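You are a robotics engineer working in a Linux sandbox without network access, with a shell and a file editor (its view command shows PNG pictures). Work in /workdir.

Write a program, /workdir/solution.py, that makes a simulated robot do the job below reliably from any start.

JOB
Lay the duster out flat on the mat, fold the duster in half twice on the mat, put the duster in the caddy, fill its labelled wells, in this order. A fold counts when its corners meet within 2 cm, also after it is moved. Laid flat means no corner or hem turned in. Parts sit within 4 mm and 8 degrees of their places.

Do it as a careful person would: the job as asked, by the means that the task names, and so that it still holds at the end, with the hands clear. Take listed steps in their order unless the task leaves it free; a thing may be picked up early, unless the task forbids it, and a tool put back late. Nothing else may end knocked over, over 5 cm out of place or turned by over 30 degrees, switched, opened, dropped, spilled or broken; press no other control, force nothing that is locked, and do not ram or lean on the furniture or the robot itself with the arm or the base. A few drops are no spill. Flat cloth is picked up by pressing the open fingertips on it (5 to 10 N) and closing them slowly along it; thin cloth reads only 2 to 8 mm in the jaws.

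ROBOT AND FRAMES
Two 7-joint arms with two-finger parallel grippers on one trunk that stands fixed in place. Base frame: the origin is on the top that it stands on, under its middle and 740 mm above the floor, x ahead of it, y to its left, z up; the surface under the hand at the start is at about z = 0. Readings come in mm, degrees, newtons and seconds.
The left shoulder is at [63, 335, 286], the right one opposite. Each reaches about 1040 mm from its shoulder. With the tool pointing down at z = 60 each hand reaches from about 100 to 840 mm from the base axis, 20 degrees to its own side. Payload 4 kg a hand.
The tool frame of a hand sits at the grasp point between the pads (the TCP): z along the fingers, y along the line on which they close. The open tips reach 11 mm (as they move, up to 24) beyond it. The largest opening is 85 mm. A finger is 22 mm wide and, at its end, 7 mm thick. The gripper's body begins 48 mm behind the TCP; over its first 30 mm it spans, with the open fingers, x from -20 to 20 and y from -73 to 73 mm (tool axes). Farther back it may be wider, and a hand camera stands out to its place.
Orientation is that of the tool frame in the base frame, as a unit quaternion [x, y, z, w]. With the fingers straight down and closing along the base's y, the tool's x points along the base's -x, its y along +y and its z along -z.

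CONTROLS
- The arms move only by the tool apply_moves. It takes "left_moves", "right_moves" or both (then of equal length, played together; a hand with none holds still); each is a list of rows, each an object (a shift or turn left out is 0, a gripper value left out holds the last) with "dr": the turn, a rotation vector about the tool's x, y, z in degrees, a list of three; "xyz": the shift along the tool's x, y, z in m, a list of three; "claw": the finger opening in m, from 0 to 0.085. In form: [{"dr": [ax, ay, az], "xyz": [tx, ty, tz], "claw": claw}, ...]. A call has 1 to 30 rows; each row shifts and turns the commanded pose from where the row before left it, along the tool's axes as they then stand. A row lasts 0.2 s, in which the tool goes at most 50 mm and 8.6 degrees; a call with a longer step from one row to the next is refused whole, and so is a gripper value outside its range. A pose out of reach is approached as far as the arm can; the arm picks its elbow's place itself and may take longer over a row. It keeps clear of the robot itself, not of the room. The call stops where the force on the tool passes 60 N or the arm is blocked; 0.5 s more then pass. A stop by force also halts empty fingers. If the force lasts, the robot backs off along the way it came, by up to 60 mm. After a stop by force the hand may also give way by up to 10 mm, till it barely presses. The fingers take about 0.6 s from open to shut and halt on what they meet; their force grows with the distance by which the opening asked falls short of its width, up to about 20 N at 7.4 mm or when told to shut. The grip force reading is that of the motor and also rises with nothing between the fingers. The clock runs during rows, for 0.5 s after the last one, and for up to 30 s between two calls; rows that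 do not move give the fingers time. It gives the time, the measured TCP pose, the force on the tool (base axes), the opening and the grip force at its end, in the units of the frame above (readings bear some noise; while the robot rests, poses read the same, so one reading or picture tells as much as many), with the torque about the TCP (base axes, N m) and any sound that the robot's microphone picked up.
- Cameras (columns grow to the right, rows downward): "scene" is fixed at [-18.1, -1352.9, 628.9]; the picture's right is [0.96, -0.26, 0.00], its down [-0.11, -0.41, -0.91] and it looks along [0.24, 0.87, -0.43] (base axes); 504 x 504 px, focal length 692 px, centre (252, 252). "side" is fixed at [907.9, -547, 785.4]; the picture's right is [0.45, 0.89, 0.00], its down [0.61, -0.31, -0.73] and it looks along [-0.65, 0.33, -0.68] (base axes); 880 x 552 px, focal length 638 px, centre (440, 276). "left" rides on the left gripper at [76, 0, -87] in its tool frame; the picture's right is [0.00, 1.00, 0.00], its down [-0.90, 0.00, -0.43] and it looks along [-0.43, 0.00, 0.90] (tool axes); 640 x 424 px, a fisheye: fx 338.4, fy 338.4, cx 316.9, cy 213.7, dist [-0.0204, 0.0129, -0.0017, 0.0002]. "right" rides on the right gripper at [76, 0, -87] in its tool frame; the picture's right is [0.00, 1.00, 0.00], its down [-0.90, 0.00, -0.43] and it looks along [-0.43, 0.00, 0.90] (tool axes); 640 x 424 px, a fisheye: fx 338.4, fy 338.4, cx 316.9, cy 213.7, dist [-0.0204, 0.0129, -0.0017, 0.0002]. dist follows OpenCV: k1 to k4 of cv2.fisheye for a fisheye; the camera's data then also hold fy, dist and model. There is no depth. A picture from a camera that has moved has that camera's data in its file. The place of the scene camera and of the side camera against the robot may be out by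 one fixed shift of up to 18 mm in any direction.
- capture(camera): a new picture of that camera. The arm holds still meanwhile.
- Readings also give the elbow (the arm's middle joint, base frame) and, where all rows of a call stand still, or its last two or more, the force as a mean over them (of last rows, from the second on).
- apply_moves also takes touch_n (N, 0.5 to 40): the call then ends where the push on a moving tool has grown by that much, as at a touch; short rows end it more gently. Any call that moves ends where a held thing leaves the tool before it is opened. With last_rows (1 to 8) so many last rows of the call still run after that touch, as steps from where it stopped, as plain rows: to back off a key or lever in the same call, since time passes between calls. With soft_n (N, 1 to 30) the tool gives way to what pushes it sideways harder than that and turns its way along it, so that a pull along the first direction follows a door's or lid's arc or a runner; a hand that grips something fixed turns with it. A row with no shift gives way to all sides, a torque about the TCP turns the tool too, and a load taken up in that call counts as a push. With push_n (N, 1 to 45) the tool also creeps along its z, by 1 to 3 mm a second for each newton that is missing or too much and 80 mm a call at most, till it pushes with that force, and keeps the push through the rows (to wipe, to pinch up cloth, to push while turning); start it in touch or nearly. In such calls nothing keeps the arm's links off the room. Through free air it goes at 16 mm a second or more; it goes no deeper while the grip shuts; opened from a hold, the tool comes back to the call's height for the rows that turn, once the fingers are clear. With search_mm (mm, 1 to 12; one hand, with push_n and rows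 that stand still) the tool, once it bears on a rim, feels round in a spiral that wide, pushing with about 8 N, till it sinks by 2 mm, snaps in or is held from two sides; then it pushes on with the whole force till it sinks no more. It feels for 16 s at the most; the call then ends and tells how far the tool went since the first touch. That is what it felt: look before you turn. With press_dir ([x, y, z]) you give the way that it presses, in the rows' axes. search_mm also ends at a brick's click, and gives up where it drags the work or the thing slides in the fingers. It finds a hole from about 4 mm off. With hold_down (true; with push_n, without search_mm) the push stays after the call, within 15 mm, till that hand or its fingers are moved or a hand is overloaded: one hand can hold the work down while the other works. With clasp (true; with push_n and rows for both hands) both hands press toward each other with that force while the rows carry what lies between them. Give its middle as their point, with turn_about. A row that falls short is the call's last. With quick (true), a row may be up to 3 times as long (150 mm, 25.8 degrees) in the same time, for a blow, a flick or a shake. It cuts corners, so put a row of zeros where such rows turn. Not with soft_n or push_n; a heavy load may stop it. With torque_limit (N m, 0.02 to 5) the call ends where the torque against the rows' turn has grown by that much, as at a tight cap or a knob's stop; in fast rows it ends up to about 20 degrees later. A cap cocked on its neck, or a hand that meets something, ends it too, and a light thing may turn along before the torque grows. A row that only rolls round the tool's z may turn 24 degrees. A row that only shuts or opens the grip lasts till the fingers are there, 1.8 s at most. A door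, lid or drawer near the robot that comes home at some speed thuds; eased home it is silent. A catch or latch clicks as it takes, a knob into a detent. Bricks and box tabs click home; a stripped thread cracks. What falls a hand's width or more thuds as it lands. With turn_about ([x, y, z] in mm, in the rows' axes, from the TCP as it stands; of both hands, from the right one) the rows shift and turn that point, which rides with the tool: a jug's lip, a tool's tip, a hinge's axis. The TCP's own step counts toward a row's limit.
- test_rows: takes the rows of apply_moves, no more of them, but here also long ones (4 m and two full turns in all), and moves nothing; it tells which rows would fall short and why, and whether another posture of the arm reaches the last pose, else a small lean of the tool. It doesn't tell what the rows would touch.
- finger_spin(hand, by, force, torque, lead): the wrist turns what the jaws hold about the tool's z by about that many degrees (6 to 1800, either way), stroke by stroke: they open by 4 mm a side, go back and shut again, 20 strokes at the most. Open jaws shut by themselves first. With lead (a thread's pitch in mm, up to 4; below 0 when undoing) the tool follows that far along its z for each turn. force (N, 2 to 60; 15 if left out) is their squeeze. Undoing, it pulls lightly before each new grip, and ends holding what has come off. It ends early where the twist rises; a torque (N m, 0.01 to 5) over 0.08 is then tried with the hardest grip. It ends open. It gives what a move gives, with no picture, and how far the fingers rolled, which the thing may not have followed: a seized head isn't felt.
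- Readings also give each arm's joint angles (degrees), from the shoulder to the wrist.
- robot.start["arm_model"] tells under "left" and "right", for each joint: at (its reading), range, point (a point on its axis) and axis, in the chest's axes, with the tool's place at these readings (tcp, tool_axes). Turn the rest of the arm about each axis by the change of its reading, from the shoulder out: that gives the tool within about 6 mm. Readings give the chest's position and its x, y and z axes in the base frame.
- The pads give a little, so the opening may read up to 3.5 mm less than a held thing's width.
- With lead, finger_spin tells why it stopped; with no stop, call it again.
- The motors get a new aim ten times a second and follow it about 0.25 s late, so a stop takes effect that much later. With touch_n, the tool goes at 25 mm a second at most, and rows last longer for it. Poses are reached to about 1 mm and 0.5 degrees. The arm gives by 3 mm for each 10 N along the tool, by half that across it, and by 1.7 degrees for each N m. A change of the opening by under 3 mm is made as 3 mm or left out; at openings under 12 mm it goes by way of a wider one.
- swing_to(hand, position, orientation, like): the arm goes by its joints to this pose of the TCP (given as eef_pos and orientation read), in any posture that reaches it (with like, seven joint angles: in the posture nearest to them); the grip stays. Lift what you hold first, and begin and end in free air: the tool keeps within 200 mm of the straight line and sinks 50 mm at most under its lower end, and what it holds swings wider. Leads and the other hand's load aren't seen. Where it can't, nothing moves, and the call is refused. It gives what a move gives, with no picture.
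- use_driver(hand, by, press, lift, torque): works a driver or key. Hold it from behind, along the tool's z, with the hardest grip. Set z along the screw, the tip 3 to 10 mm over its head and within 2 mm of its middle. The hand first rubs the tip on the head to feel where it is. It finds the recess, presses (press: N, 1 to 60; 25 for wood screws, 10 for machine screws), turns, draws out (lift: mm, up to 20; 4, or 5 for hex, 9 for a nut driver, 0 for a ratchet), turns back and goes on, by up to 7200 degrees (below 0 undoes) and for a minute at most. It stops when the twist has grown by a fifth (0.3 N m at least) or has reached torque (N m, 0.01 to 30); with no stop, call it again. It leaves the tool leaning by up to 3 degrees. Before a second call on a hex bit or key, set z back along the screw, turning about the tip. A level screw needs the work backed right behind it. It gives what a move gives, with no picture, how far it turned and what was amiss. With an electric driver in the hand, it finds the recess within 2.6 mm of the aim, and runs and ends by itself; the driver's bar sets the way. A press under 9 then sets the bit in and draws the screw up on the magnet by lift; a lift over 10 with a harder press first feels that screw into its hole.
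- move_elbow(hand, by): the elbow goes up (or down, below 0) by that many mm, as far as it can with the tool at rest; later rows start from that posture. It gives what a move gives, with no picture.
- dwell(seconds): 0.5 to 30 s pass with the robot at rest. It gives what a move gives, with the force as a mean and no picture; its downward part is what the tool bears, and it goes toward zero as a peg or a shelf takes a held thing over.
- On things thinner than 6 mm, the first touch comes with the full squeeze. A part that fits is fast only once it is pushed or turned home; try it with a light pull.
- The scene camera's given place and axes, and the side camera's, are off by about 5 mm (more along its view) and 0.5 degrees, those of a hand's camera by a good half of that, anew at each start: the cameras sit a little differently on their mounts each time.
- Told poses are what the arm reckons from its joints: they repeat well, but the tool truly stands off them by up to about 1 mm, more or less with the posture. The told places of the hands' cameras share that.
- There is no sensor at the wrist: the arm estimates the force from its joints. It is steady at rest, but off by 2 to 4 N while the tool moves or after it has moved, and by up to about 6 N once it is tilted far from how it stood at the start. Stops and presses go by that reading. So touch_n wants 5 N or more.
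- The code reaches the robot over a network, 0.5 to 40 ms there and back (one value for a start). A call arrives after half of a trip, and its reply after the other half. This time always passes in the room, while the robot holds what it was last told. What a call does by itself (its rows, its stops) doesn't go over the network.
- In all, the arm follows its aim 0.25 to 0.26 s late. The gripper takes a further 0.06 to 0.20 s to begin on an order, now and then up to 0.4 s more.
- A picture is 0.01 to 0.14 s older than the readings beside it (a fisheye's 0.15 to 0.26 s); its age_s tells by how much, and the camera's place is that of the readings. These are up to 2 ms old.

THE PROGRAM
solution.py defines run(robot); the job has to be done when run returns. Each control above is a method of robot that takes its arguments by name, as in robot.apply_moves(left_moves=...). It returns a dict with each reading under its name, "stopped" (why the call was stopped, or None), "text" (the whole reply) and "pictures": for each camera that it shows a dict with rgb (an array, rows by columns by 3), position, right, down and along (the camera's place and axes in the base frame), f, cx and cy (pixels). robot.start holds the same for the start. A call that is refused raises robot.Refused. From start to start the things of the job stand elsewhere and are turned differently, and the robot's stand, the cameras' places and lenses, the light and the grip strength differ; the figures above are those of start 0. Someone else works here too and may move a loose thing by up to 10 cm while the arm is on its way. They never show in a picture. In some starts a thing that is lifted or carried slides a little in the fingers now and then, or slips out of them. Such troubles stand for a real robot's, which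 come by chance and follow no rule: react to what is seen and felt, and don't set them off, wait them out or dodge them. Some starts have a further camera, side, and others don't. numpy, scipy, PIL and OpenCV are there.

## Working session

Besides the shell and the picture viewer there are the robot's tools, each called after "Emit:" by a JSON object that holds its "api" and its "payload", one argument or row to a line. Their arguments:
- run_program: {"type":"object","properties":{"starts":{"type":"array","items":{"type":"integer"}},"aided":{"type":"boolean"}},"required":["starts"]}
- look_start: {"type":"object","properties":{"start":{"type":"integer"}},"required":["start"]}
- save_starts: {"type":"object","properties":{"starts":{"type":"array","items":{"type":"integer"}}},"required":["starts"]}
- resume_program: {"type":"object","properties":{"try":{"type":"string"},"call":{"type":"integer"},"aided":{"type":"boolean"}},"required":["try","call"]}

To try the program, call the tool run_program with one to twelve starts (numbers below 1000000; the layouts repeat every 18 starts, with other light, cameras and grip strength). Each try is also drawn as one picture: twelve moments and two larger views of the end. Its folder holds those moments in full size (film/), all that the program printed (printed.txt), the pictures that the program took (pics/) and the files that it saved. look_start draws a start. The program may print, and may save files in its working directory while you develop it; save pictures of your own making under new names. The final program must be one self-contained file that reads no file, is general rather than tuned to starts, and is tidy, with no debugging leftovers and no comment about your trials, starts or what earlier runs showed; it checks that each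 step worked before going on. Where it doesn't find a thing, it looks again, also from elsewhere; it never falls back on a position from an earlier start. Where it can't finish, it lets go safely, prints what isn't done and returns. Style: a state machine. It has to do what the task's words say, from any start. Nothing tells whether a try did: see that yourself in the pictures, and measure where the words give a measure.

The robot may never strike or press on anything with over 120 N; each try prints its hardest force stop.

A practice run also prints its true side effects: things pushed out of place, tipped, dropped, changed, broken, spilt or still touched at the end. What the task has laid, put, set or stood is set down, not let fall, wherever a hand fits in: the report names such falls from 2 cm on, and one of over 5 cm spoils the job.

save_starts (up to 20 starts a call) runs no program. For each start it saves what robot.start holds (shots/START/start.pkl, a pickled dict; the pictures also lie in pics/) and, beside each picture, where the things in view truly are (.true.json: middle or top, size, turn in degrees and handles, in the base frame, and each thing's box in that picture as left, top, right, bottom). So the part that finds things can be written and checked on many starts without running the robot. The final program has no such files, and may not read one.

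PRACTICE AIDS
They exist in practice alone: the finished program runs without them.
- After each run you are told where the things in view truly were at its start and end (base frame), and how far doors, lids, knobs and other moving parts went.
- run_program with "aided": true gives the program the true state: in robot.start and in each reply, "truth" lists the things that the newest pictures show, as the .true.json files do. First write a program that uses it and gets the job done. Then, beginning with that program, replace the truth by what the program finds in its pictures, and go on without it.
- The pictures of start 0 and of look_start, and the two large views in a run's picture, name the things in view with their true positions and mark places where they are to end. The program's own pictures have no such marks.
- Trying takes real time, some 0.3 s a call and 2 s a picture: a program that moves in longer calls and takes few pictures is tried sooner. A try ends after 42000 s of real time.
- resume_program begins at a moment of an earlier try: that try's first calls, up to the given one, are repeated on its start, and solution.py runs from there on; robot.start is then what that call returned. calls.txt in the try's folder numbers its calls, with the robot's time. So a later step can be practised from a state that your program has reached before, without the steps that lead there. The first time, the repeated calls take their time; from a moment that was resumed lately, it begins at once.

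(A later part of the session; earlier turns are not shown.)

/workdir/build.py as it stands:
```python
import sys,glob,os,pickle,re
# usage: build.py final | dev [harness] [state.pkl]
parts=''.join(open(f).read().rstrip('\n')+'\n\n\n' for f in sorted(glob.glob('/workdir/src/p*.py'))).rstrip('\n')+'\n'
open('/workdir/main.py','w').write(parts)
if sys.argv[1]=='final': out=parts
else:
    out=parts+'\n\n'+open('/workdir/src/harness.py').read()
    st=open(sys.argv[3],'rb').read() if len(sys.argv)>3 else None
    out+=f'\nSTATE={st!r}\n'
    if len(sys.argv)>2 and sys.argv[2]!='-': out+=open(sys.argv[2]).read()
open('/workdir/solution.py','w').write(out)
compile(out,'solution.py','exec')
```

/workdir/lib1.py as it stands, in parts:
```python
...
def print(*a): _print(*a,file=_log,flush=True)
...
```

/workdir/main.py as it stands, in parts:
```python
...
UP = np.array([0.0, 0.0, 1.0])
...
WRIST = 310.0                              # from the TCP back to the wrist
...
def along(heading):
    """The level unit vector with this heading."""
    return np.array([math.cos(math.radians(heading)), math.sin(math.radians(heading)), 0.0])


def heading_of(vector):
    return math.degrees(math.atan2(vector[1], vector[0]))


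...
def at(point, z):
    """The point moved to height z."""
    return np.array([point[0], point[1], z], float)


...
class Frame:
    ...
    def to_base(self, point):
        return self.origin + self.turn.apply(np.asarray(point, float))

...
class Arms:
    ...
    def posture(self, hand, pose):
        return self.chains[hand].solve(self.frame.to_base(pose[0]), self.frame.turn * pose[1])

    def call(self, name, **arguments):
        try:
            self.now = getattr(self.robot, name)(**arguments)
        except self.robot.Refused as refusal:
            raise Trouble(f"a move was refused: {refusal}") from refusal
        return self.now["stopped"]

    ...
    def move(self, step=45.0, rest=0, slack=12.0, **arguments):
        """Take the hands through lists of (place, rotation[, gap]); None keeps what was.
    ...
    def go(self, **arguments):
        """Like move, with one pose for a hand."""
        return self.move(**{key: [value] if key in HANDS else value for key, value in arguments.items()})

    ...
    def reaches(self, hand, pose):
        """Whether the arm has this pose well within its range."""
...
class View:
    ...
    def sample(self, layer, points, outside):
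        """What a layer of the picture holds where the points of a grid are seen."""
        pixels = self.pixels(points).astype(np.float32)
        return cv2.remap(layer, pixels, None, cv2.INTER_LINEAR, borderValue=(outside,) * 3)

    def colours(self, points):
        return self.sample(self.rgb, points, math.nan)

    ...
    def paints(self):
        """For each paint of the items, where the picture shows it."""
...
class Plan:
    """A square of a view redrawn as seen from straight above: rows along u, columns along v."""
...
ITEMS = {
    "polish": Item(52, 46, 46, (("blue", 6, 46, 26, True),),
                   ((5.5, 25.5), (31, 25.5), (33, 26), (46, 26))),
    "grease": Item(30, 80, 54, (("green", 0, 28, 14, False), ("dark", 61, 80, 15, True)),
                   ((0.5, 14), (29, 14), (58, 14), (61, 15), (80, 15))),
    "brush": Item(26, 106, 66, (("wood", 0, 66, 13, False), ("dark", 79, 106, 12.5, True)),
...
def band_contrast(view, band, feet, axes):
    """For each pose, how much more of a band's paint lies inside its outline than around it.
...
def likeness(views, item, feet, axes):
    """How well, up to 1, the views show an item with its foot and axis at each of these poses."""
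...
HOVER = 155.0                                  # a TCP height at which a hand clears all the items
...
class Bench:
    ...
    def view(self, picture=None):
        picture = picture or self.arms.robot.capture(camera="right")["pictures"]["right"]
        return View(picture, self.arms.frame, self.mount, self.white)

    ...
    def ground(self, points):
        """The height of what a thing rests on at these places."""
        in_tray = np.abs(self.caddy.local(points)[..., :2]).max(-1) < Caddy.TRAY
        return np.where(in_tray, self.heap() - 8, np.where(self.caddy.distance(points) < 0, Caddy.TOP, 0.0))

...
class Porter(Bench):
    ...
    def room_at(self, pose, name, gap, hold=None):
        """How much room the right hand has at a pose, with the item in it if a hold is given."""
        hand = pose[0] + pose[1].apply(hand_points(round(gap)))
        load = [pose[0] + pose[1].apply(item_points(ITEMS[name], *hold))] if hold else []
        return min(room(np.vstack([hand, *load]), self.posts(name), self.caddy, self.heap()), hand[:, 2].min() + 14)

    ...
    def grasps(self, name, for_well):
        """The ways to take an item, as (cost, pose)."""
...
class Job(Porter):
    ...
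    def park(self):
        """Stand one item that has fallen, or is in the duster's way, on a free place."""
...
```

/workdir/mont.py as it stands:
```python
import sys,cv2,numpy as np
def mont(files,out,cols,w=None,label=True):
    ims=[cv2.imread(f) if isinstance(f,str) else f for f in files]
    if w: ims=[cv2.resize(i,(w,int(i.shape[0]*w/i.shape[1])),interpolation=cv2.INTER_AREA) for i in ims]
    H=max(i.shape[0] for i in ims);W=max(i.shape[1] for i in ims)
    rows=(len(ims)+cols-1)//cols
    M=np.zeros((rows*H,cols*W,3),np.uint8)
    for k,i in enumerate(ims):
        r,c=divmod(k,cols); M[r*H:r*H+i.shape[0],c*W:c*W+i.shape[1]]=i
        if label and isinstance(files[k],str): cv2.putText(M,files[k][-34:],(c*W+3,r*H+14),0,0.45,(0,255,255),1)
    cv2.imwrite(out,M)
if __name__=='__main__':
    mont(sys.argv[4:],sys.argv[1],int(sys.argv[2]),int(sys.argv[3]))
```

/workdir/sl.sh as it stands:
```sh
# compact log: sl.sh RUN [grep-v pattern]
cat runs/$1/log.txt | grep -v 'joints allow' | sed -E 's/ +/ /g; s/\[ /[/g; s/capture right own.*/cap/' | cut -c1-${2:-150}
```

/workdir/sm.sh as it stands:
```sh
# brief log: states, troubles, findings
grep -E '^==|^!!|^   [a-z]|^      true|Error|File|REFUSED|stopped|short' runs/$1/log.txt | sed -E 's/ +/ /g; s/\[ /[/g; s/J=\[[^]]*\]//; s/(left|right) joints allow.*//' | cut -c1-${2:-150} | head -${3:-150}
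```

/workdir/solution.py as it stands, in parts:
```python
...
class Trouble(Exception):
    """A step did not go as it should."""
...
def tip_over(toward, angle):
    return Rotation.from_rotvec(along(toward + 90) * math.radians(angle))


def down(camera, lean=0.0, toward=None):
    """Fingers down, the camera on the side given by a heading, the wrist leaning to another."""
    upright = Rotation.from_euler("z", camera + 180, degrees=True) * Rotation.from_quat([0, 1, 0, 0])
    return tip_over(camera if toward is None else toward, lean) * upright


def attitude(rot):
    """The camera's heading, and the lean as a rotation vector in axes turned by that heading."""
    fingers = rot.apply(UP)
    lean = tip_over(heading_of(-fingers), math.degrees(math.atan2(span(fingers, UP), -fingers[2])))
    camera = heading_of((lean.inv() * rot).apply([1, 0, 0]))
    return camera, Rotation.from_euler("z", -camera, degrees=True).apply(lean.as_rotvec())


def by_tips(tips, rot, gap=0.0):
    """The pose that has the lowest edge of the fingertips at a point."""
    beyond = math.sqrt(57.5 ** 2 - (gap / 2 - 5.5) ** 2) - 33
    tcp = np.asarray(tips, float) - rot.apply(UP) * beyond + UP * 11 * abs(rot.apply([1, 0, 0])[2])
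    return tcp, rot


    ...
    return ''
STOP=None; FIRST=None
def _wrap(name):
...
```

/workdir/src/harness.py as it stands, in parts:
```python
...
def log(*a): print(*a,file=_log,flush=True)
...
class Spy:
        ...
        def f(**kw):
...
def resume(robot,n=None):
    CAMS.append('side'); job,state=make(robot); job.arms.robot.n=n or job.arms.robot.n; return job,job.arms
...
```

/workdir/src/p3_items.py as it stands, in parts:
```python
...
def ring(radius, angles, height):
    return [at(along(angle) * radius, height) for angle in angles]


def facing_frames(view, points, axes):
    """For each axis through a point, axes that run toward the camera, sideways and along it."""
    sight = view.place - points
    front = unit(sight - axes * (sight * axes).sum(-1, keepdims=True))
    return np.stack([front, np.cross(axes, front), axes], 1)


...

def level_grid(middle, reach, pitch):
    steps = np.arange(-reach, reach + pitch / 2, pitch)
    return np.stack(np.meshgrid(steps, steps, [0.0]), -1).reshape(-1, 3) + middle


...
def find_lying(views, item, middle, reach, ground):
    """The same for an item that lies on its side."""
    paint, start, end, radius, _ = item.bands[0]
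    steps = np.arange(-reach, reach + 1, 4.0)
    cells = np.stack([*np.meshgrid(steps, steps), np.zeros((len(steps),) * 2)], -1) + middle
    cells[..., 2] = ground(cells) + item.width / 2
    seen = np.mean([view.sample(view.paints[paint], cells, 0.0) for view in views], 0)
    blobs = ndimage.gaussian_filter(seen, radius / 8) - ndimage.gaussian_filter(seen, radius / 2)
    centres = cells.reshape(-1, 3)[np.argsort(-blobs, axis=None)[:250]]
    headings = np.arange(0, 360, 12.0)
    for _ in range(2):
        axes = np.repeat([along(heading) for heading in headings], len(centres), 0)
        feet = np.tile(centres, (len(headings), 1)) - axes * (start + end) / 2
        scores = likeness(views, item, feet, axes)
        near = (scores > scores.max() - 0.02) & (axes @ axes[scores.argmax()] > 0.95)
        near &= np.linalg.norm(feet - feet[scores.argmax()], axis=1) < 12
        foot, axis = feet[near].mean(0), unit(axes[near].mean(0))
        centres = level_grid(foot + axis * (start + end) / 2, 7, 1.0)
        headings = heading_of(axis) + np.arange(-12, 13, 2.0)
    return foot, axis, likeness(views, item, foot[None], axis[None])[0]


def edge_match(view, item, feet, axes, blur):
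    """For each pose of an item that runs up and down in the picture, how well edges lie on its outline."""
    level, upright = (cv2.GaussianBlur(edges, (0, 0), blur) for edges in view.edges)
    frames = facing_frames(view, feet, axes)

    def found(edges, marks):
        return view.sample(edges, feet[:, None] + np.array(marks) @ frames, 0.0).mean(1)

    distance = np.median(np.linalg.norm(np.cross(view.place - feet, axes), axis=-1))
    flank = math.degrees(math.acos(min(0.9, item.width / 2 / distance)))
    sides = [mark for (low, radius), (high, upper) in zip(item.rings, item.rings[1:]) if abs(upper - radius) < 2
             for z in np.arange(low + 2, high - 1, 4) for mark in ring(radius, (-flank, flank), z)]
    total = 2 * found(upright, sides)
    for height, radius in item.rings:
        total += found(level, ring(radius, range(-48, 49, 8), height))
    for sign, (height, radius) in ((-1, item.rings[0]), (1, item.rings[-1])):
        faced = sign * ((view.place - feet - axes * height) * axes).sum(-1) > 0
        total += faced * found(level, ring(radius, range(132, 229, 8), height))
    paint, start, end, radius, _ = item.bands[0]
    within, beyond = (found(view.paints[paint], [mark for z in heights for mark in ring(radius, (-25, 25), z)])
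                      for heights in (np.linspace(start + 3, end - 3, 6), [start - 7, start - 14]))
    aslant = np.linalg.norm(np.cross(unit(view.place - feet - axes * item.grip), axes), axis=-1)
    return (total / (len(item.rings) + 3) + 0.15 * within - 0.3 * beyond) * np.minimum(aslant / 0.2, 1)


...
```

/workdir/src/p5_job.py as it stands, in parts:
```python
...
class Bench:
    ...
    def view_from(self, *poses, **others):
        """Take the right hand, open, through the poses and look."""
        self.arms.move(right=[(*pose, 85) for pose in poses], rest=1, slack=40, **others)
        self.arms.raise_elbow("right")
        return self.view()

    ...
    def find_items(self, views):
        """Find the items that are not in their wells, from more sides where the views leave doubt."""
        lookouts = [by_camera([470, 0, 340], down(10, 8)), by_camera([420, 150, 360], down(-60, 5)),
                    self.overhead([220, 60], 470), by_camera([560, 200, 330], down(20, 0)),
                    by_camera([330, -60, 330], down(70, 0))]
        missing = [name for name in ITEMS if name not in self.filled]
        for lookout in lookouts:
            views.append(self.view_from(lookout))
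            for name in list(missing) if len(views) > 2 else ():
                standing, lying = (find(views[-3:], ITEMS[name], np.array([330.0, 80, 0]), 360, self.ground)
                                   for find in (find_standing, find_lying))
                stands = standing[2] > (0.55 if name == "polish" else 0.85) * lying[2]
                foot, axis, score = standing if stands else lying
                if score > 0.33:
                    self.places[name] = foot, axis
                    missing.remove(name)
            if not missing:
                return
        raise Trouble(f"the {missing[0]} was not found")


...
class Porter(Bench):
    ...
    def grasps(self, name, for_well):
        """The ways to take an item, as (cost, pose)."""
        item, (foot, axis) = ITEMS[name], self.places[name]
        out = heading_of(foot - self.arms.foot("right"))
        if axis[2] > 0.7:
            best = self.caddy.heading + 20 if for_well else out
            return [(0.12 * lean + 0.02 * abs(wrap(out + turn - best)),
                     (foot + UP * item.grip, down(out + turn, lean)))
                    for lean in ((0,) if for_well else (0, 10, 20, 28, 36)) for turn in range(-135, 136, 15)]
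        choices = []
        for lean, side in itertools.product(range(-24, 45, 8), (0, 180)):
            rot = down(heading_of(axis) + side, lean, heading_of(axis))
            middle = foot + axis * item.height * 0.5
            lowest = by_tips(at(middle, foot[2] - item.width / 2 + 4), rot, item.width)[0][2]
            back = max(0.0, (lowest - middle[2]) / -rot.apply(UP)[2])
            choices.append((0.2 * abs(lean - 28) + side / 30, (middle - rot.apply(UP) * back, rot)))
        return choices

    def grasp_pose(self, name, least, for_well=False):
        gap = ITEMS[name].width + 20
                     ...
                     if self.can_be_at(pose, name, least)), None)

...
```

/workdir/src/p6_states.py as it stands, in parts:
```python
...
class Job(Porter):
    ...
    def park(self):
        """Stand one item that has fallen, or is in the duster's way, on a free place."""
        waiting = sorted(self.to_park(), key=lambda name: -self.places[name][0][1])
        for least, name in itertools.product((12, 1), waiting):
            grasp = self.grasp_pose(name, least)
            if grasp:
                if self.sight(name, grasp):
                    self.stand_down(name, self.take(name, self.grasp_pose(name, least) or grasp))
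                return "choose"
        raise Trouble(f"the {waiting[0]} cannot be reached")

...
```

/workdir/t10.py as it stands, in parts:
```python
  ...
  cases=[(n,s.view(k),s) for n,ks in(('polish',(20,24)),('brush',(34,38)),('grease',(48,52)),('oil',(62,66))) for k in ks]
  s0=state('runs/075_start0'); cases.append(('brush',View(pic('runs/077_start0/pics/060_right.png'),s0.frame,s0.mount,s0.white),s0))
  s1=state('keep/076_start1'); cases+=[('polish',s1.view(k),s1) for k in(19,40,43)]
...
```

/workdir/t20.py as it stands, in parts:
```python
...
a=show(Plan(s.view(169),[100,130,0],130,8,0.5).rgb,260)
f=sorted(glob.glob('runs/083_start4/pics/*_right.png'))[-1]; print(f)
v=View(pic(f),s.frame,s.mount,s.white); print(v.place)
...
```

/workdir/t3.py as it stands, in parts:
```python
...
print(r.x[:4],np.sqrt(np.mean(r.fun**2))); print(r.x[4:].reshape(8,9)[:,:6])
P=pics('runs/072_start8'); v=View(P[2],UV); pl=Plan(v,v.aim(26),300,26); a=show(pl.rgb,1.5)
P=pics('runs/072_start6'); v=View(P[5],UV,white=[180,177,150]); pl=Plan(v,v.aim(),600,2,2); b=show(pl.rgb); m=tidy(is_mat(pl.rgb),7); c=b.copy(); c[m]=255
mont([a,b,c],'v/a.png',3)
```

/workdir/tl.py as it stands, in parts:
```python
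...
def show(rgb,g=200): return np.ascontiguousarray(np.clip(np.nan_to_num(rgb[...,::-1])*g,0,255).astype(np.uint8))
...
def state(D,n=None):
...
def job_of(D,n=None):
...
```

View /workdir/a.png

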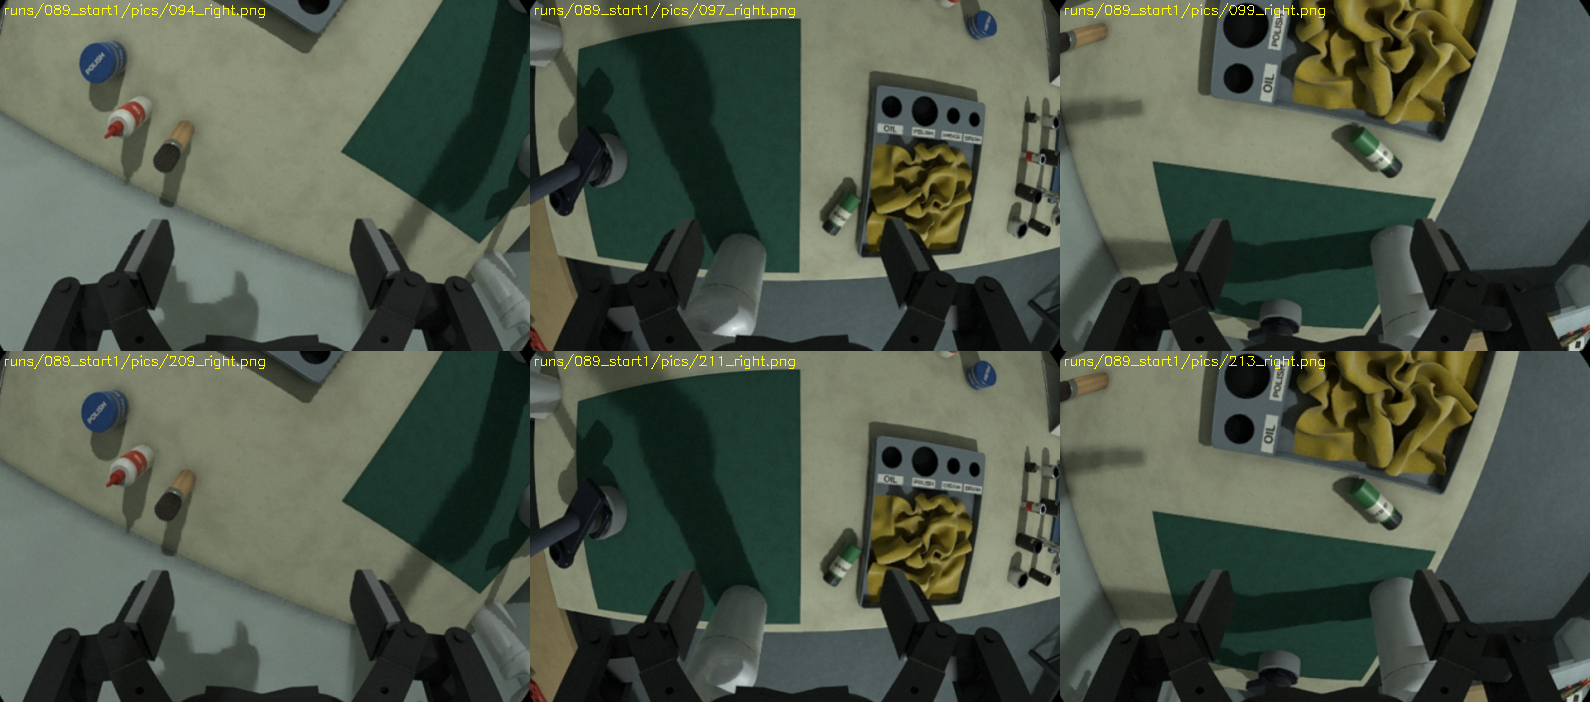

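```bash
cd /workdir && cat > t22.py <<'E'
from tl import *
D='runs/089_start1'; j=job_of(D,79); s=state(D,79)
vs=[s.view(n) for n in (94,97,99)]
it=ITEMS['grease']
out=[]
for v in vs[1:]:
    p=Plan(v,[306,-105,0],80,15,0.4)
    out.append(show(p.rgb,150))
    m=np.stack([v.sample(v.paints[k],p.points,0.0) for k in('red','green','dark')],-1)
    out.append(show(m,255))
cv2.imwrite('a.png',np.hstack(out))
c=np.array([306.2,-105.4,15])
for h in range(-150,-100,5):
    a=along(h); f=c-a*40
    print(h,likeness(vs,it,f[None],a[None]),[[np.round(np.array(band_contrast(v,b,f[None],a[None])).ravel(),2) for v in vs] for b in it.bands])
v=vs[2]
a=along(-125)
print(v.colours((c+np.arange(-44,48,4)[:,None]*a+UP*14)[None])[0])
E
python t22.py
```

```text
-150 [0.14] [[array([0.  , 1.56]), array([0.27, 1.58]), array([-0.31,  1.81])], [array([0.  , 1.01]), array([0.49, 1.14]), array([0.31, 1.14])]]
-145 [0.21] [[array([0.  , 1.53]), array([0.44, 1.58]), array([-0.17,  1.81])], [array([0.  , 0.98]), array([0.61, 1.13]), array([0.33, 1.14])]]
-140 [0.27] [[array([0. , 1.5]), array([0.63, 1.58]), array([0.08, 1.81])], [array([0.  , 0.96]), array([0.53, 1.12]), array([0.19, 1.14])]]
-135 [0.29] [[array([0.  , 1.48]), array([0.91, 1.58]), array([0.42, 1.82])], [array([0.  , 0.94]), array([0.42, 1.11]), array([0.07, 1.15])]]
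-130 [0.34] [[array([0.  , 1.46]), array([1.35, 1.57]), array([1.02, 1.83])], [array([0.  , 0.92]), array([0.38, 1.1 ]), array([0.18, 1.16])]]
-125 [0.36] [[array([0.  , 1.44]), array([1.33, 1.57]), array([1.28, 1.85])], [array([0.  , 0.91]), array([0.26, 1.09]), array([0.44, 1.18])]]
-120 [0.33] [[array([0.  , 1.43]), array([0.9 , 1.56]), array([1.04, 1.87])], [array([0. , 0.9]), array([0.23, 1.08]), array([0.46, 1.19])]]
-115 [0.16] [[array([0.  , 1.43]), array([0.58, 1.55]), array([0.36, 1.89])], [array([0. , 0.9]), array([0.15, 1.07]), array([0.22, 1.22])]]
-110 [0.] [[array([0.  , 1.43]), array([0.39, 1.55]), array([0.06, 1.91])], [array([0. , 0.9]), array([-0.05,  1.06]), array([-0.15,  1.24])]]
-105 [-0.06] [[array([0.  , 1.44]), array([0.22, 1.54]), array([-0.06,  1.93])], [array([0. , 0.9]), array([-0.21,  1.05]), array([-0.37,  1.26])]]
[[0.18 0.33 0.21]
 [0.34 0.62 0.47]
 [0.34 0.65 0.48]
 [0.34 0.65 0.48]
 [0.35 0.66 0.49]
 [0.34 0.64 0.47]
 [0.34 0.63 0.46]
 [0.33 0.61 0.44]
 [0.82 0.93 0.92]
 [1.18 1.19 1.27]
 [1.19 1.19 1.28]
 [0.87 0.88 0.93]
 [0.85 0.86 0.9 ]
 [1.18 1.19 1.27]
 [1.18 1.19 1.27]
 [0.9  1.   1.  ]
 [0.31 0.47 0.39]
 [0.25 0.28 0.32]
 [0.25 0.27 0.32]
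 [0.25 0.27 0.31]
 [0.3  0.31 0.33]
 [0.95 0.96 0.98]
 [1.04 1.04 1.06]]
```

View /workdir/a.png

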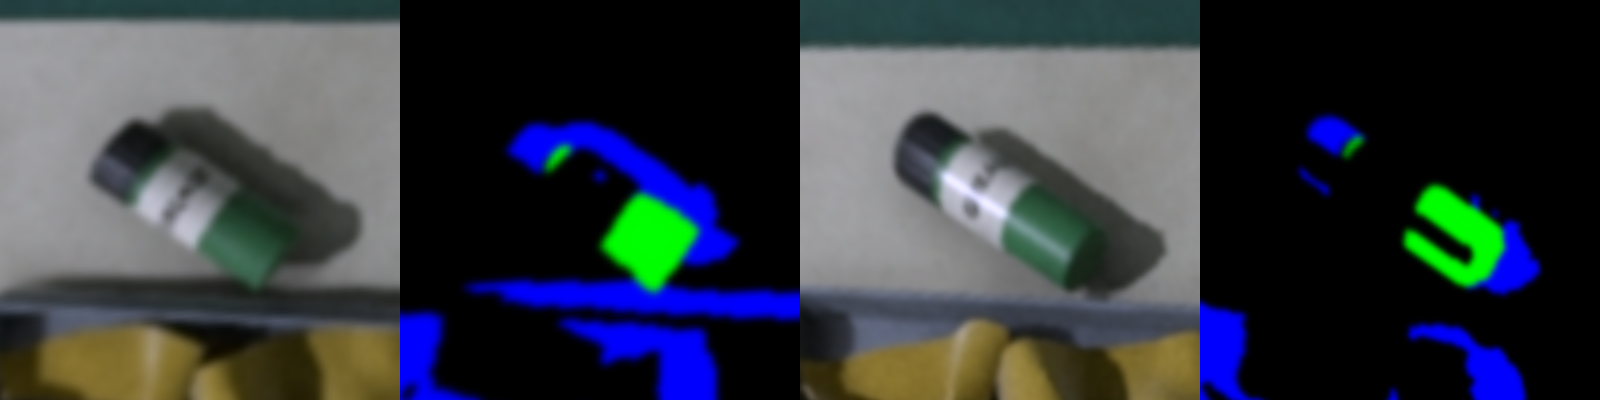

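```bash
cd /workdir && python - <<'E'
import re
p='src/p3_items.py'; s=open(p).read()
s=s.replace('''def level_grid(middle''','''def distinctness(views, item, feet, axes):
    """For each pose, how clearly, up to 1, the colour changes across the item's flanks and rings."""
    flanks = [(z, radius) for (low, radius), (high, upper) in zip(item.rings, item.rings[1:])
              if abs(upper - radius) < 2 for z in np.arange(low + 3, high - 1, 8)]
    pairs = ([[mark for z, radius in flanks for mark in ring(radius + off, (-90, 90), z)] for off in (-3, 3)],
             [[mark for z, radius in item.rings for mark in ring(radius, (-40, 0, 40), z + off)] for off in (-4, 4)])
    found = []
    for view, pair in itertools.product(views, pairs):
        frames = facing_frames(view, feet + axes * item.height / 2, axes)
        one, other = (np.log(view.colours(feet[:, None] + np.array(marks) @ frames) + 0.1) for marks in pair)
        found.append(np.nan_to_num(np.tanh(np.linalg.norm(one - other, axis=-1) / 0.6)).mean(1))
    return np.mean(found, 0)


def level_grid(middle''')
s=s.replace('''        scores = likeness(views, item, feet, axes)
        near = (scores > scores.max() - 0.02)''','''        scores = likeness(views, item, feet, axes) + distinctness(views, item, feet, axes)
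        scores -= 0.15 * (ground(feet) != ground(feet + axes * item.height))
        near = (scores > scores.max() - 0.02)''')
open(p,'w').write(s)
E
python build.py dev; cat > t22.py <<'E'
from tl import *
def rep(j,vs,names=ITEMS):
    for name in names:
        it=ITEMS[name]; o=[]
        for f in (find_standing,find_lying):
            ft,ax,sc=f(vs,it,np.array([330.0,80,0]),360,j.ground)
            o.append(f"{np.round(ft+ax*it.height/2).astype(int)} h{heading_of(ax):5.0f} {sc:.2f} d{distinctness(vs,it,ft[None],ax[None])[0]:.2f}")
        print(f'{name:7s}',' | '.join(o))
D='runs/089_start1'; j=job_of(D,79); s=state(D,79)
rep(j,[s.view(n) for n in (94,97,99)])
fs=sorted(glob.glob(D+'/pics/*_right.png'))
for D in ['runs/089_start1','runs/089_start3','runs/072_start2','runs/072_start5','runs/072_start6','runs/072_start7','runs/072_start8','runs/075_start0']:
    n=int(sorted(glob.glob(D+'/state_*park.pkl'))[0].split('_')[-2]); j=job_of(D,n); s=state(D,n)
    j.stage=0
    fs=[int(f[-13:-10]) for f in sorted(glob.glob(D+'/pics/*_right.png'))]
    print(D,n,fs[:9],{k:np.round(v[0][:2]).astype(int).tolist() for k,v in s.places.items()})
    rep(j,[s.view(fs[i]) for i in (3,5,6)])
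E
python t22.py
```

```text
polish  [589 266  23] h    0 0.53 d0.40 | [592 260  26] h   62 0.64 d0.36
grease  [ 335 -100   40] h    0 0.29 d0.30 | [ 308 -105   15] h -125 0.39 d0.54
brush   [447 314  53] h    0 0.64 d0.39 | [444 340  13] h   95 0.43 d0.25
oil     [519 316  54] h    0 0.38 d0.26 | [523 323  18] h   58 0.32 d0.20
runs/089_start1 11 [0, 1, 3, 6, 8, 11, 13, 16, 22] {'polish': [347, 179], 'grease': [295, -130], 'brush': [278, -47], 'oil': [273, 41]}
polish  [347 179  23] h    0 0.70 d0.58 | [351 177  26] h  150 0.69 d0.63
grease  [ 295 -130   40] h    0 0.45 d0.67 | [ 296 -128   15] h -142 0.30 d0.42
brush   [278 -47  53] h    0 0.79 d0.73 | [461 -67  61] h  150 0.27 d0.67
oil     [273  41  54] h    0 0.56 d0.68 | [262  42  18] h  167 0.33 d0.47
runs/089_start3 11 [0, 1, 3, 6, 8, 11, 13, 16, 22] {'polish': [251, 105], 'grease': [290, -121], 'brush': [307, 39], 'oil': [303, -186]}
polish  [251 105  23] h    0 0.78 d0.63 | [248 108  26] h  -11 0.69 d0.61
grease  [ 290 -121   40] h    0 0.59 d0.84 | [ 287 -123   15] h -138 0.41 d0.57
brush   [307  39  53] h    0 0.77 d0.77 | [455 -26  61] h  -87 0.18 d0.66
oil     [ 303 -186   54] h    0 0.46 d0.64 | [ 279 -213   18] h -130 0.23 d0.57Traceback (most recent call last):
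  File "/workdir/t22.py", line 13, in <module>
    n=int(sorted(glob.glob(D+'/state_*park.pkl'))[0].split('_')[-2]); j=job_of(D,n); s=state(D,n)
          ~~~~~~~~~~~~~~~~~~~~~~~~~~~~~~~~~~~~~~~^^^
IndexError: list index out of range
```

```bash
cd /workdir && python - <<'E'
p='src/p5_job.py'; s=open(p).read()
old=s[s.index("        for lookout in lookouts:\n            views.append"):s.index("        raise Trouble(f\"the {missing[0]} was not found\")")]
new='''        for count, lookout in enumerate(lookouts):
            views.append(self.view_from(lookout))
            for name in list(missing) if len(views) > 2 else ():
                foot, axis, score, lead = find_item(views[-3:], ITEMS[name], np.array([330.0, 80, 0]), 360, self.ground)
                if score > 0.33 and lead > 0.1 - 0.03 * count:
                    self.places[name] = foot, axis
                    missing.remove(name)
            if not missing:
                return
'''
s=s.replace(old,new)
s=s.replace('''        for lean, side in itertools.product(range(-24, 45, 8), (0, 180)):
            rot = down(heading_of(axis) + side, lean, heading_of(axis))
            middle = foot + axis * item.height * 0.5
''','''        for lean, side, share in itertools.product(range(-24, 45, 8), (0, 180), (0.53, 0.68, 0.33)):
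            rot = down(heading_of(axis) + side, lean, heading_of(axis))
            middle = foot + axis * min(item.height * share, item.reach)
''')
s=s.replace("choices.append((0.2 * abs(lean - 28) + side / 30, (","choices.append((0.2 * abs(lean - 28) + side / 30 + 30 * abs(share - 0.53), (")
s=s.replace("min(item.height * share, item.reach)","min(item.height * share, item.grip)")
open(p,'w').write(s)
p='src/p3_items.py'; s=open(p).read()
s=s.replace('''def edge_match(''','''def find_item(views, item, middle, reach, ground):
    """An item's foot and axis, its likeness, and by how much standing or lying leads over the other."""
    poses = [find(views, item, middle, reach, ground) for find in (find_standing, find_lying)]
    standing, lying = (score + distinctness(views, item, foot[None], axis[None])[0] for foot, axis, score in poses)
    lead = standing - lying + (0.35 if item.height < item.width else 0.03)
    return *poses[int(lead < 0)], abs(lead)


def edge_match(''')
open(p,'w').write(s)
E
python build.py dev - runs/089_start1/state_071_recover.pkl; grep -n "^ *71\b" runs/089_start1/calls.txt | head -2; sed -n 68,74p runs/089_start1/calls.txt | cut -c1-150; sed -i 's/^STOP=None/STOP="spread"/' solution.py
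```

```text
71:71 117.3 s apply_moves
68 113.2 s apply_moves
69 114.5 s apply_moves
70 114.5 s capture
71 117.3 s apply_moves
72 118.6 s apply_moves
73 119.7 s apply_moves
74 124.1 s apply_moves
```

Emit:
{"api": "resume_program", "payload": {
  "try": "089_start1",
  "call": 71,
  "aided": true
}}

```text
start 1: the program ran to its end; ended at 390 s after 139 calls; force stops 0; side effects: none; picture: runs/090_start1/film.png
truly, at the start (base frame, mm): duster middle [382.0, -490.0, 17.0], its own corners [[236.0, -496.0, 12.0], [374.0, -643.0, 5.0], [495.0, -536.0, 5.0], [372.0, -345.0, 5.0]], 35% lying open; mat top [110.0, -103.0, 2.0], turned 45.0 degrees; caddy top [380.0, -489.0, 4.0], turned 42.0 degrees; caddy middle [409.0, -463.0, 13.0], turned -48.0 degrees; tool oil dropper middle [330.0, -268.0, 54.0], turned 175.0 degrees; polish tin middle [479.0, -222.0, 23.0], turned -167.0 degrees; grease stick middle [225.0, -404.0, 40.0], turned 19.0 degrees; round brush middle [272.0, -333.0, 53.0], turned -34.0 degrees; spark plug socket middle [641.0, -623.0, 32.0], turned -66.0 degrees; deep twenty-four socket middle [585.0, -682.0, 33.0], turned -57.0 degrees; drive adaptor middle [705.0, -565.0, 20.0], turned -58.0 degrees; short thirty-two socket middle [524.0, -744.0, 19.0], turned 151.0 degrees; tall socket extension middle [639.0, -740.0, 63.0], turned -75.0 degrees; deep twenty-seven socket middle [699.0, -679.0, 33.0], turned -60.0 degrees; short twenty-four socket middle [756.0, -619.0, 19.0], turned 175.0 degrees; deep eighteen socket middle [576.0, -797.0, 33.0], turned 165.0 degrees
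truly, at the end (base frame, mm): duster middle [382.0, -490.0, 17.0], its own corners [[236.0, -496.0, 12.0], [374.0, -643.0, 5.0], [495.0, -536.0, 5.0], [372.0, -345.0, 5.0]], 35% lying open; mat top [110.0, -103.0, 2.0], turned 45.0 degrees; caddy top [380.0, -489.0, 4.0], turned 42.0 degrees; caddy middle [409.0, -463.0, 13.0], turned -48.0 degrees; tool oil dropper middle [697.0, -248.0, 54.0], turned 160.0 degrees; polish tin middle [713.0, -332.0, 23.0], turned -161.0 degrees; grease stick middle [252.0, -394.0, 15.0], turned -83.0 degrees; round brush middle [646.0, -197.0, 53.0], turned -49.0 degrees; spark plug socket middle [641.0, -623.0, 32.0], turned -66.0 degrees; deep twenty-four socket middle [585.0, -682.0, 33.0], turned -57.0 degrees
park: the grease cannot be reached
park: the grease cannot be reached
park: the grease cannot be reached
park: the grease cannot be reached
park: the grease cannot be reached
park: the grease cannot be reached
park: the grease cannot be reached
park: the grease cannot be reached
park: the grease cannot be reached
park: the grease cannot be reached
park: the grease cannot be reached
park: the grease cannot be reached
park: the grease cannot be reached
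park: the grease cannot be reached
park: the grease cannot be reached
```

```bash
cd /workdir && sh sm.sh 090_start1 150 14; cat > t21.py <<'E'
from tl import *
j=job_of('runs/090_start1',79); print(j.places['grease'],heading_of(j.places['grease'][1]),j.caddy.middle,j.caddy.heading)
for c,p in j.grasps('grease',False)[1::3]:
    a,m=j.arms.posture('right',p); w=np.linalg.norm(j.arms.frame.to_base(p[0]-p[1].apply(UP)*WRIST)-j.arms.chains['right'].points[1])
    print(round(c,1),p[0],'room',round(j.room_at(p,'grease',50)),j.arms.reaches('right',p),j.arms.reaches('right',(at(p[0],HOVER),p[1])),np.round(a),round(m),round(w))
E
python t21.py
```

```text
== recover after call 71 rt=80 cpu=1
 true caddy [466. -43.1 13. ] tilt 0
 true tool oil dropper [517.6 312.5 54. ] tilt 0
 true polish tin [588.3 264.5 23. ] tilt 0
 true grease stick [306.2 -105.4 15. ] tilt 89
 true round brush [445.5 312.5 53. ] tilt 0
 standing 52 [588.4 265.3 0. ] 0 0.54
 lying 52 [566.7 249.4 26. ] 36 0.62
 standing 30 [334.2 -98.1 0. ] 0 0.24
 lying 30 [331.9 -72.1 15. ] -131 0.36
 standing 26 [446.7 313.8 0. ] 0 0.63
 lying 26 [448.4 287.2 13. ] 95 0.39
 standing 35 [518.8 315.1 0. ] 0 0.37
 lying 35 [497.3 274.2 17.5] 61 0.31
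(array([331.92, -72.15,  15.  ]), array([-0.66, -0.76,  0.  ])) -130.95824199705243 [463.18 -81.17   0.  ] -2.870448723741945
14.9 [ 300.93 -107.84   30.13] room -3 False False [ -10.   37.    0.  132.   10.   35. -175.] 1 311
20.9 [ 300.93 -107.84   30.13] room -3 True True [-10.  37.   0. 132.  10.  35.   5.] 0 311
13.3 [ 299.3  -109.72   29.82] room 0 False False [ -12.   33.    0.  139.   11.   23. -174.] 0 271
19.3 [ 299.3  -109.72   29.82] room 0 True True [-12.  33.   0. 139.  11.  23.   6.] 0 271
11.7 [ 297.81 -111.44   29.01] room 3 False False [ -15.   30.    0.  145.   13.   11. -174.] 20 231
17.7 [ 297.81 -111.44   29.01] room 3 False True [-15.  30.   0. 145.  13.  11.   6.] 20 231
10.1 [ 296.52 -112.93   27.71] room 4 False False [ -20.   28.    0.  145.    1.   -1. -157.] 108 190
16.1 [ 296.52 -112.93   27.71] room 4 False False [-20.  28.   0. 145.   1.  -1.  23.] 108 190
8.5 [ 295.23 -114.42   29.01] room 7 False False [ -28.   23.   -2.  145.   17.  -12. -166.] 194 151
14.5 [ 295.23 -114.42   29.01] room 7 False False [-28.  23.  -2. 145.  17. -12.  14.] 194 151
6.9 [ 293.73 -116.14   29.82] room -9 False False [ -40.   18.   -1.  145.   31.  -20. -168.] 275 114
12.9 [ 293.73 -116.14   29.82] room 9 False False [-40.  17.  -1. 145.  31. -20.  12.] 275 114
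5.3 [ 292.1  -118.02   30.13] room -26 False False [ -61.   14.   -2.  145.   50.  -28. -165.] 336 83
11.3 [ 292.1  -118.02   30.13] room -17 False False [-61.  14.  -2. 145.  50. -28.  15.] 336 83
5.3 [ 290.4  -119.98   29.94] room -28 False False [ -90.   23.   -2.  145. -118.   36.   35.] 354 70
11.3 [ 290.4  -119.98   29.94] room -24 False False [-101.   63.   31.  145. -100.   63.  175.] 396 70
6.9 [ 288.69 -121.95   29.23] room -28 False False [-116.   46.   -2.  145. -116.   38.   67.] 326 83
12.9 [ 288.69 -121.95   29.23] room -24 False False [-123.   82.   33.  145.  -96.   64.  175.] 492 83
```

```bash
cd /workdir && python - <<'E'
p='src/p5_job.py'; s=open(p).read()
old=s[s.index("        for lean, side, share in"):s.index("        return choices")]
new='''        for lean, bank, side, share in itertools.product(range(-24, 45, 8), (0, -18, 18), (0, 180), (0.53, 0.68, 0.33)):
            rot = tip_over(heading_of(axis) + 90, bank) * down(heading_of(axis) + side, lean, heading_of(axis))
            middle = foot + axis * min(item.height * share, item.grip)
            floor = foot[2] - item.width / 2 + 4 + (item.width / 2 + 14) * abs(rot.apply([0, 1, 0])[2])
            back = max(0.0, (by_tips(at(middle, floor), rot, item.width)[0][2] - middle[2]) / -rot.apply(UP)[2])
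            cost = 0.2 * abs(lean - 28) + 0.3 * abs(bank) + side / 30 + 30 * abs(share - 0.53)
            choices.append((cost, (middle - rot.apply(UP) * back, rot)))
'''
s=s.replace(old,new)
open(p,'w').write(s)
p='src/p6_states.py'; s=open(p).read()
s=s.replace("itertools.product((12, 1), waiting)","itertools.product((12, 1, -4), waiting)")
open(p,'w').write(s)
E
python build.py dev - runs/089_start1/state_071_recover.pkl; sed -i 's/^STOP=None/STOP="spread"/' solution.py; cat > t21.py <<'E'
from tl import *
j=job_of('runs/090_start1',79)
for l in (12,1,-4):
    t=time.time(); p=j.grasp_pose('grease',l); print(l,p and (p[0],p[1].apply(-UP),attitude(p[1])[0],j.room_at(p,'grease',50)),time.time()-t)
E
python t21.py
```

```text
12 (array([ 295.44, -103.  ,   37.52]), array([-0.04,  0.4 ,  0.91]), 46.49143048110319, np.float64(15.507161155884404)) 0.13147902488708496
1 (array([ 295.44, -103.  ,   37.52]), array([-0.04,  0.4 ,  0.91]), 46.49143048110319, np.float64(15.507161155884404)) 0.13982582092285156
-4 (array([ 295.44, -103.  ,   37.52]), array([-0.04,  0.4 ,  0.91]), 46.49143048110319, np.float64(15.507161155884404)) 0.1223142147064209
```

```bash
cd /workdir && sed -i 's/(0, -18, 18), (0, 180)/(0, -12, 12), (0, 180)/; s/floor = foot\[2\] - item.width \/ 2 + 4 + /floor = foot[2] - item.width \/ 2 + 3 + /' src/p5_job.py && python build.py dev - runs/089_start1/state_071_recover.pkl; sed -i 's/^STOP=None/STOP="spread"/' solution.py; python t21.py
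```

```text
12 (array([ 297.13, -105.97,   34.29]), array([0.03, 0.34, 0.94]), 47.34919910888265, np.float64(14.816839713742468)) 0.10376834869384766
1 (array([ 297.13, -105.97,   34.29]), array([0.03, 0.34, 0.94]), 47.34919910888265, np.float64(14.816839713742468)) 0.11551284790039062
-4 (array([ 297.13, -105.97,   34.29]), array([0.03, 0.34, 0.94]), 47.34919910888265, np.float64(14.816839713742468)) 0.11247110366821289
```

Emit:
{"api": "resume_program", "payload": {
  "try": "089_start1",
  "call": 71,
  "aided": true
}}

```text
start 1: the program ran to its end; ended at 141 s after 10 calls; force stops 0; side effects: none; picture: runs/091_start1/film.png
truly, at the start (base frame, mm): duster middle [382.0, -490.0, 17.0], its own corners [[236.0, -496.0, 12.0], [374.0, -643.0, 5.0], [495.0, -536.0, 5.0], [372.0, -345.0, 5.0]], 35% lying open; mat top [110.0, -103.0, 2.0], turned 45.0 degrees; caddy top [380.0, -489.0, 4.0], turned 42.0 degrees; caddy middle [409.0, -463.0, 13.0], turned -48.0 degrees; tool oil dropper middle [330.0, -268.0, 54.0], turned 175.0 degrees; polish tin middle [479.0, -222.0, 23.0], turned -167.0 degrees; grease stick middle [225.0, -404.0, 40.0], turned 19.0 degrees; round brush middle [272.0, -333.0, 53.0], turned -34.0 degrees; spark plug socket middle [641.0, -623.0, 32.0], turned -66.0 degrees; deep twenty-four socket middle [585.0, -682.0, 33.0], turned -57.0 degrees; drive adaptor middle [705.0, -565.0, 20.0], turned -58.0 degrees; short thirty-two socket middle [524.0, -744.0, 19.0], turned 151.0 degrees; tall socket extension middle [639.0, -740.0, 63.0], turned -75.0 degrees; deep twenty-seven socket middle [699.0, -679.0, 33.0], turned -60.0 degrees; short twenty-four socket middle [756.0, -619.0, 19.0], turned 175.0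 degrees; deep eighteen socket middle [576.0, -797.0, 33.0], turned 165.0 degrees
truly, at the end (base frame, mm): duster middle [382.0, -490.0, 17.0], its own corners [[236.0, -496.0, 12.0], [374.0, -643.0, 5.0], [495.0, -536.0, 5.0], [372.0, -345.0, 5.0]], 35% lying open; mat top [110.0, -103.0, 2.0], turned 45.0 degrees; caddy top [380.0, -489.0, 4.0], turned 42.0 degrees; caddy middle [409.0, -463.0, 13.0], turned -48.0 degrees; tool oil dropper middle [697.0, -248.0, 54.0], turned 160.0 degrees; polish tin middle [713.0, -332.0, 23.0], turned -161.0 degrees; grease stick middle [593.0, -145.0, 40.0], turned -129.0 degrees; round brush middle [646.0, -197.0, 53.0], turned -49.0 degrees; spark plug socket middle [641.0, -623.0, 32.0], turned -66.0 degrees; deep twenty-four socket middle [585.0, -682.0, 33.0], turned -57.0 degrees
```

```bash
cd /workdir && sh sl.sh $(ls runs | tail -1) 130 | tail -n +16 | grep -v cap$ | sed -E 's/ J=\[[^]]*\]//' | head -70
```

```text
#80 t=140.7 ap r [381.7 -17.8 263.4] F=[-2.4 1.4 1.2] gap=85.1 
 standing 52 [588.8 265.9 0. ] 0 0.53
 lying 52 [566.8 249.4 26. ] 36 0.6
 standing 30 [371.9 313.5 0. ] 0 0.62
 lying 30 [381.8 281.5 15. ] 107 0.47
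 standing 26 [446.8 313.9 0. ] 0 0.64
 lying 26 [448.6 288.3 13. ] 95 0.45
 standing 35 [519.1 315.8 0. ] 0 0.38
 lying 35 [494.1 276.8 17.5] 58 0.32
== spread after call 81 rt=25 cpu=4
== end rt=25
```

```bash
cd /workdir && ls runs | tail -3; sh sl.sh 091_start1 130 | sed -E 's/ J=\[[^]]*\]//' | head -18; tail -14 runs/091_start1/calls.txt; sed -n 66,73p runs/091_start1/calls.txt; sed -n 66,74p runs/090_start1/calls.txt
```

```text
089_start3
090_start1
091_start1
== recover after call 71 rt=7 cpu=0
#72 t=122.4 ap r [372.4 311.6 73.5] F=[-0. 2.7 3.2] gap=29.6 stopped in row 3 (right hand): the force o
 own [[367, -189, 12], [569, -195, 5], [578, -34, 5], [356, 14, 5]] D 298/298 open 0.35 top 55.0
#73 t=123.5 ap r [371.4 311.8 73.5] F=[-0.4 1.1 4.1] gap=49.8 
#74 t=124.6 ap r [371.8 311.8 185.5] F=[-1.3 0.1 -0.7] gap=49.8 
#75 t=131.1 ap r [376.3 235.3 263.7] F=[-1.1 1.4 1. ] gap=85.1 
#76 t=133.1 ap r [376.7 219.6 279.3] F=[-2. -1. 0.6] gap=85.1 
#77 cap
 true caddy [466. -43.1 13. ] tilt 0
 true tool oil dropper [517.6 312.5 54. ] tilt 0
 true polish tin [588.3 264.5 23. ] tilt 0
 true grease stick [371.2 311.8 40. ] tilt 0
 true round brush [445.5 312.5 53. ] tilt 0
#78 t=137.6 ap r [218. 2.9 368.8] F=[-0.9 -0.6 0.9] gap=85.1 
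#79 cap
#80 t=140.7 ap r [381.7 -17.8 263.4] F=[-2.4 1.4 1.2] gap=85.1 
#81 cap
 standing 52 [588.8 265.9 0. ] 0 0.53
68 113.2 s apply_moves
69 114.5 s apply_moves
70 114.5 s capture
71 121.3 s apply_moves
72 122.4 s apply_moves
73 123.5 s apply_moves
74 124.6 s apply_moves
75 131.1 s apply_moves
76 133.1 s apply_moves
77 133.1 s capture
78 137.6 s apply_moves
79 137.6 s capture
80 140.7 s apply_moves
81 140.8 s capture
66 107.9 s apply_moves
67 112.5 s apply_moves
68 113.2 s apply_moves
69 114.5 s apply_moves
70 114.5 s capture
71 121.3 s apply_moves
72 122.4 s apply_moves
73 123.5 s apply_moves
66 107.9 s apply_moves
67 112.5 s apply_moves
68 113.2 s apply_moves
69 114.5 s apply_moves
70 114.5 s capture
71 117.3 s apply_moves
72 118.6 s apply_moves
73 119.8 s apply_moves
74 124.1 s apply_moves
```

View /workdir/runs/091_start1/film.png

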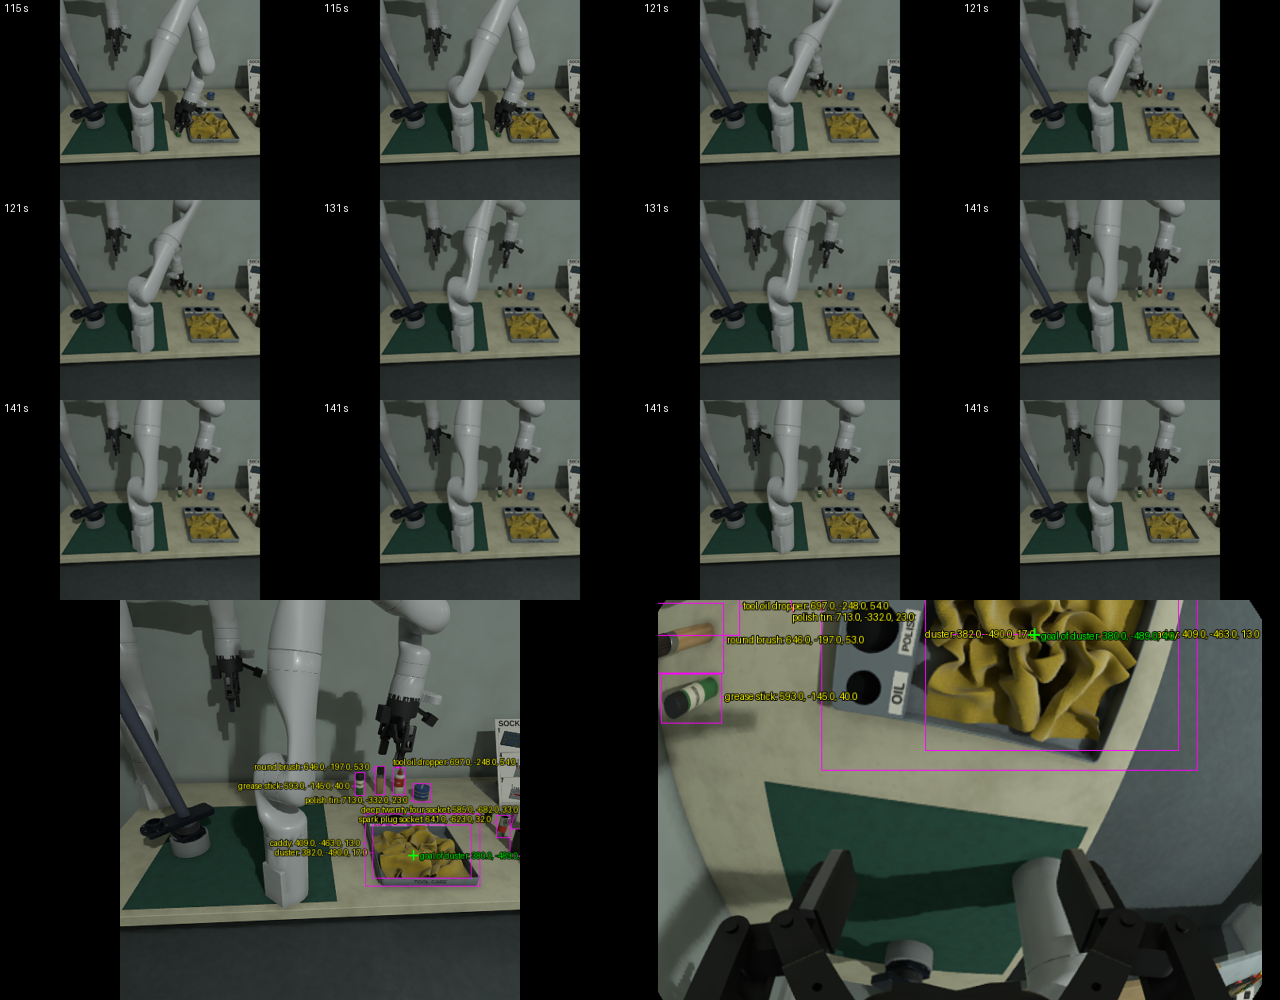

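```bash
cd /workdir && cat > x6.py <<'E'
STOP='spread'
@guarded
def run(robot):
    job,arms=resume(robot,81)
    for name,d in (('grease',-130),('brush',-110),('oil',-100)):
        f=job.places[name][0]; z=ITEMS[name].height*0.7+20; rot=down(d+180-60)
        a=at(f-along(d)*45,z); b=at(f+along(d)*25,z)
        arms.move(right=[(at(a,170),rot,0),(a,rot)]); arms.go(right=(b,rot),step=15); arms.go(right=(at(b,170),rot))
    arms.call('dwell',seconds=4)
    job.run('recover')
E
python build.py dev x6.py runs/091_start1/state_081_spread.pkl
```

```text
(no output)
```

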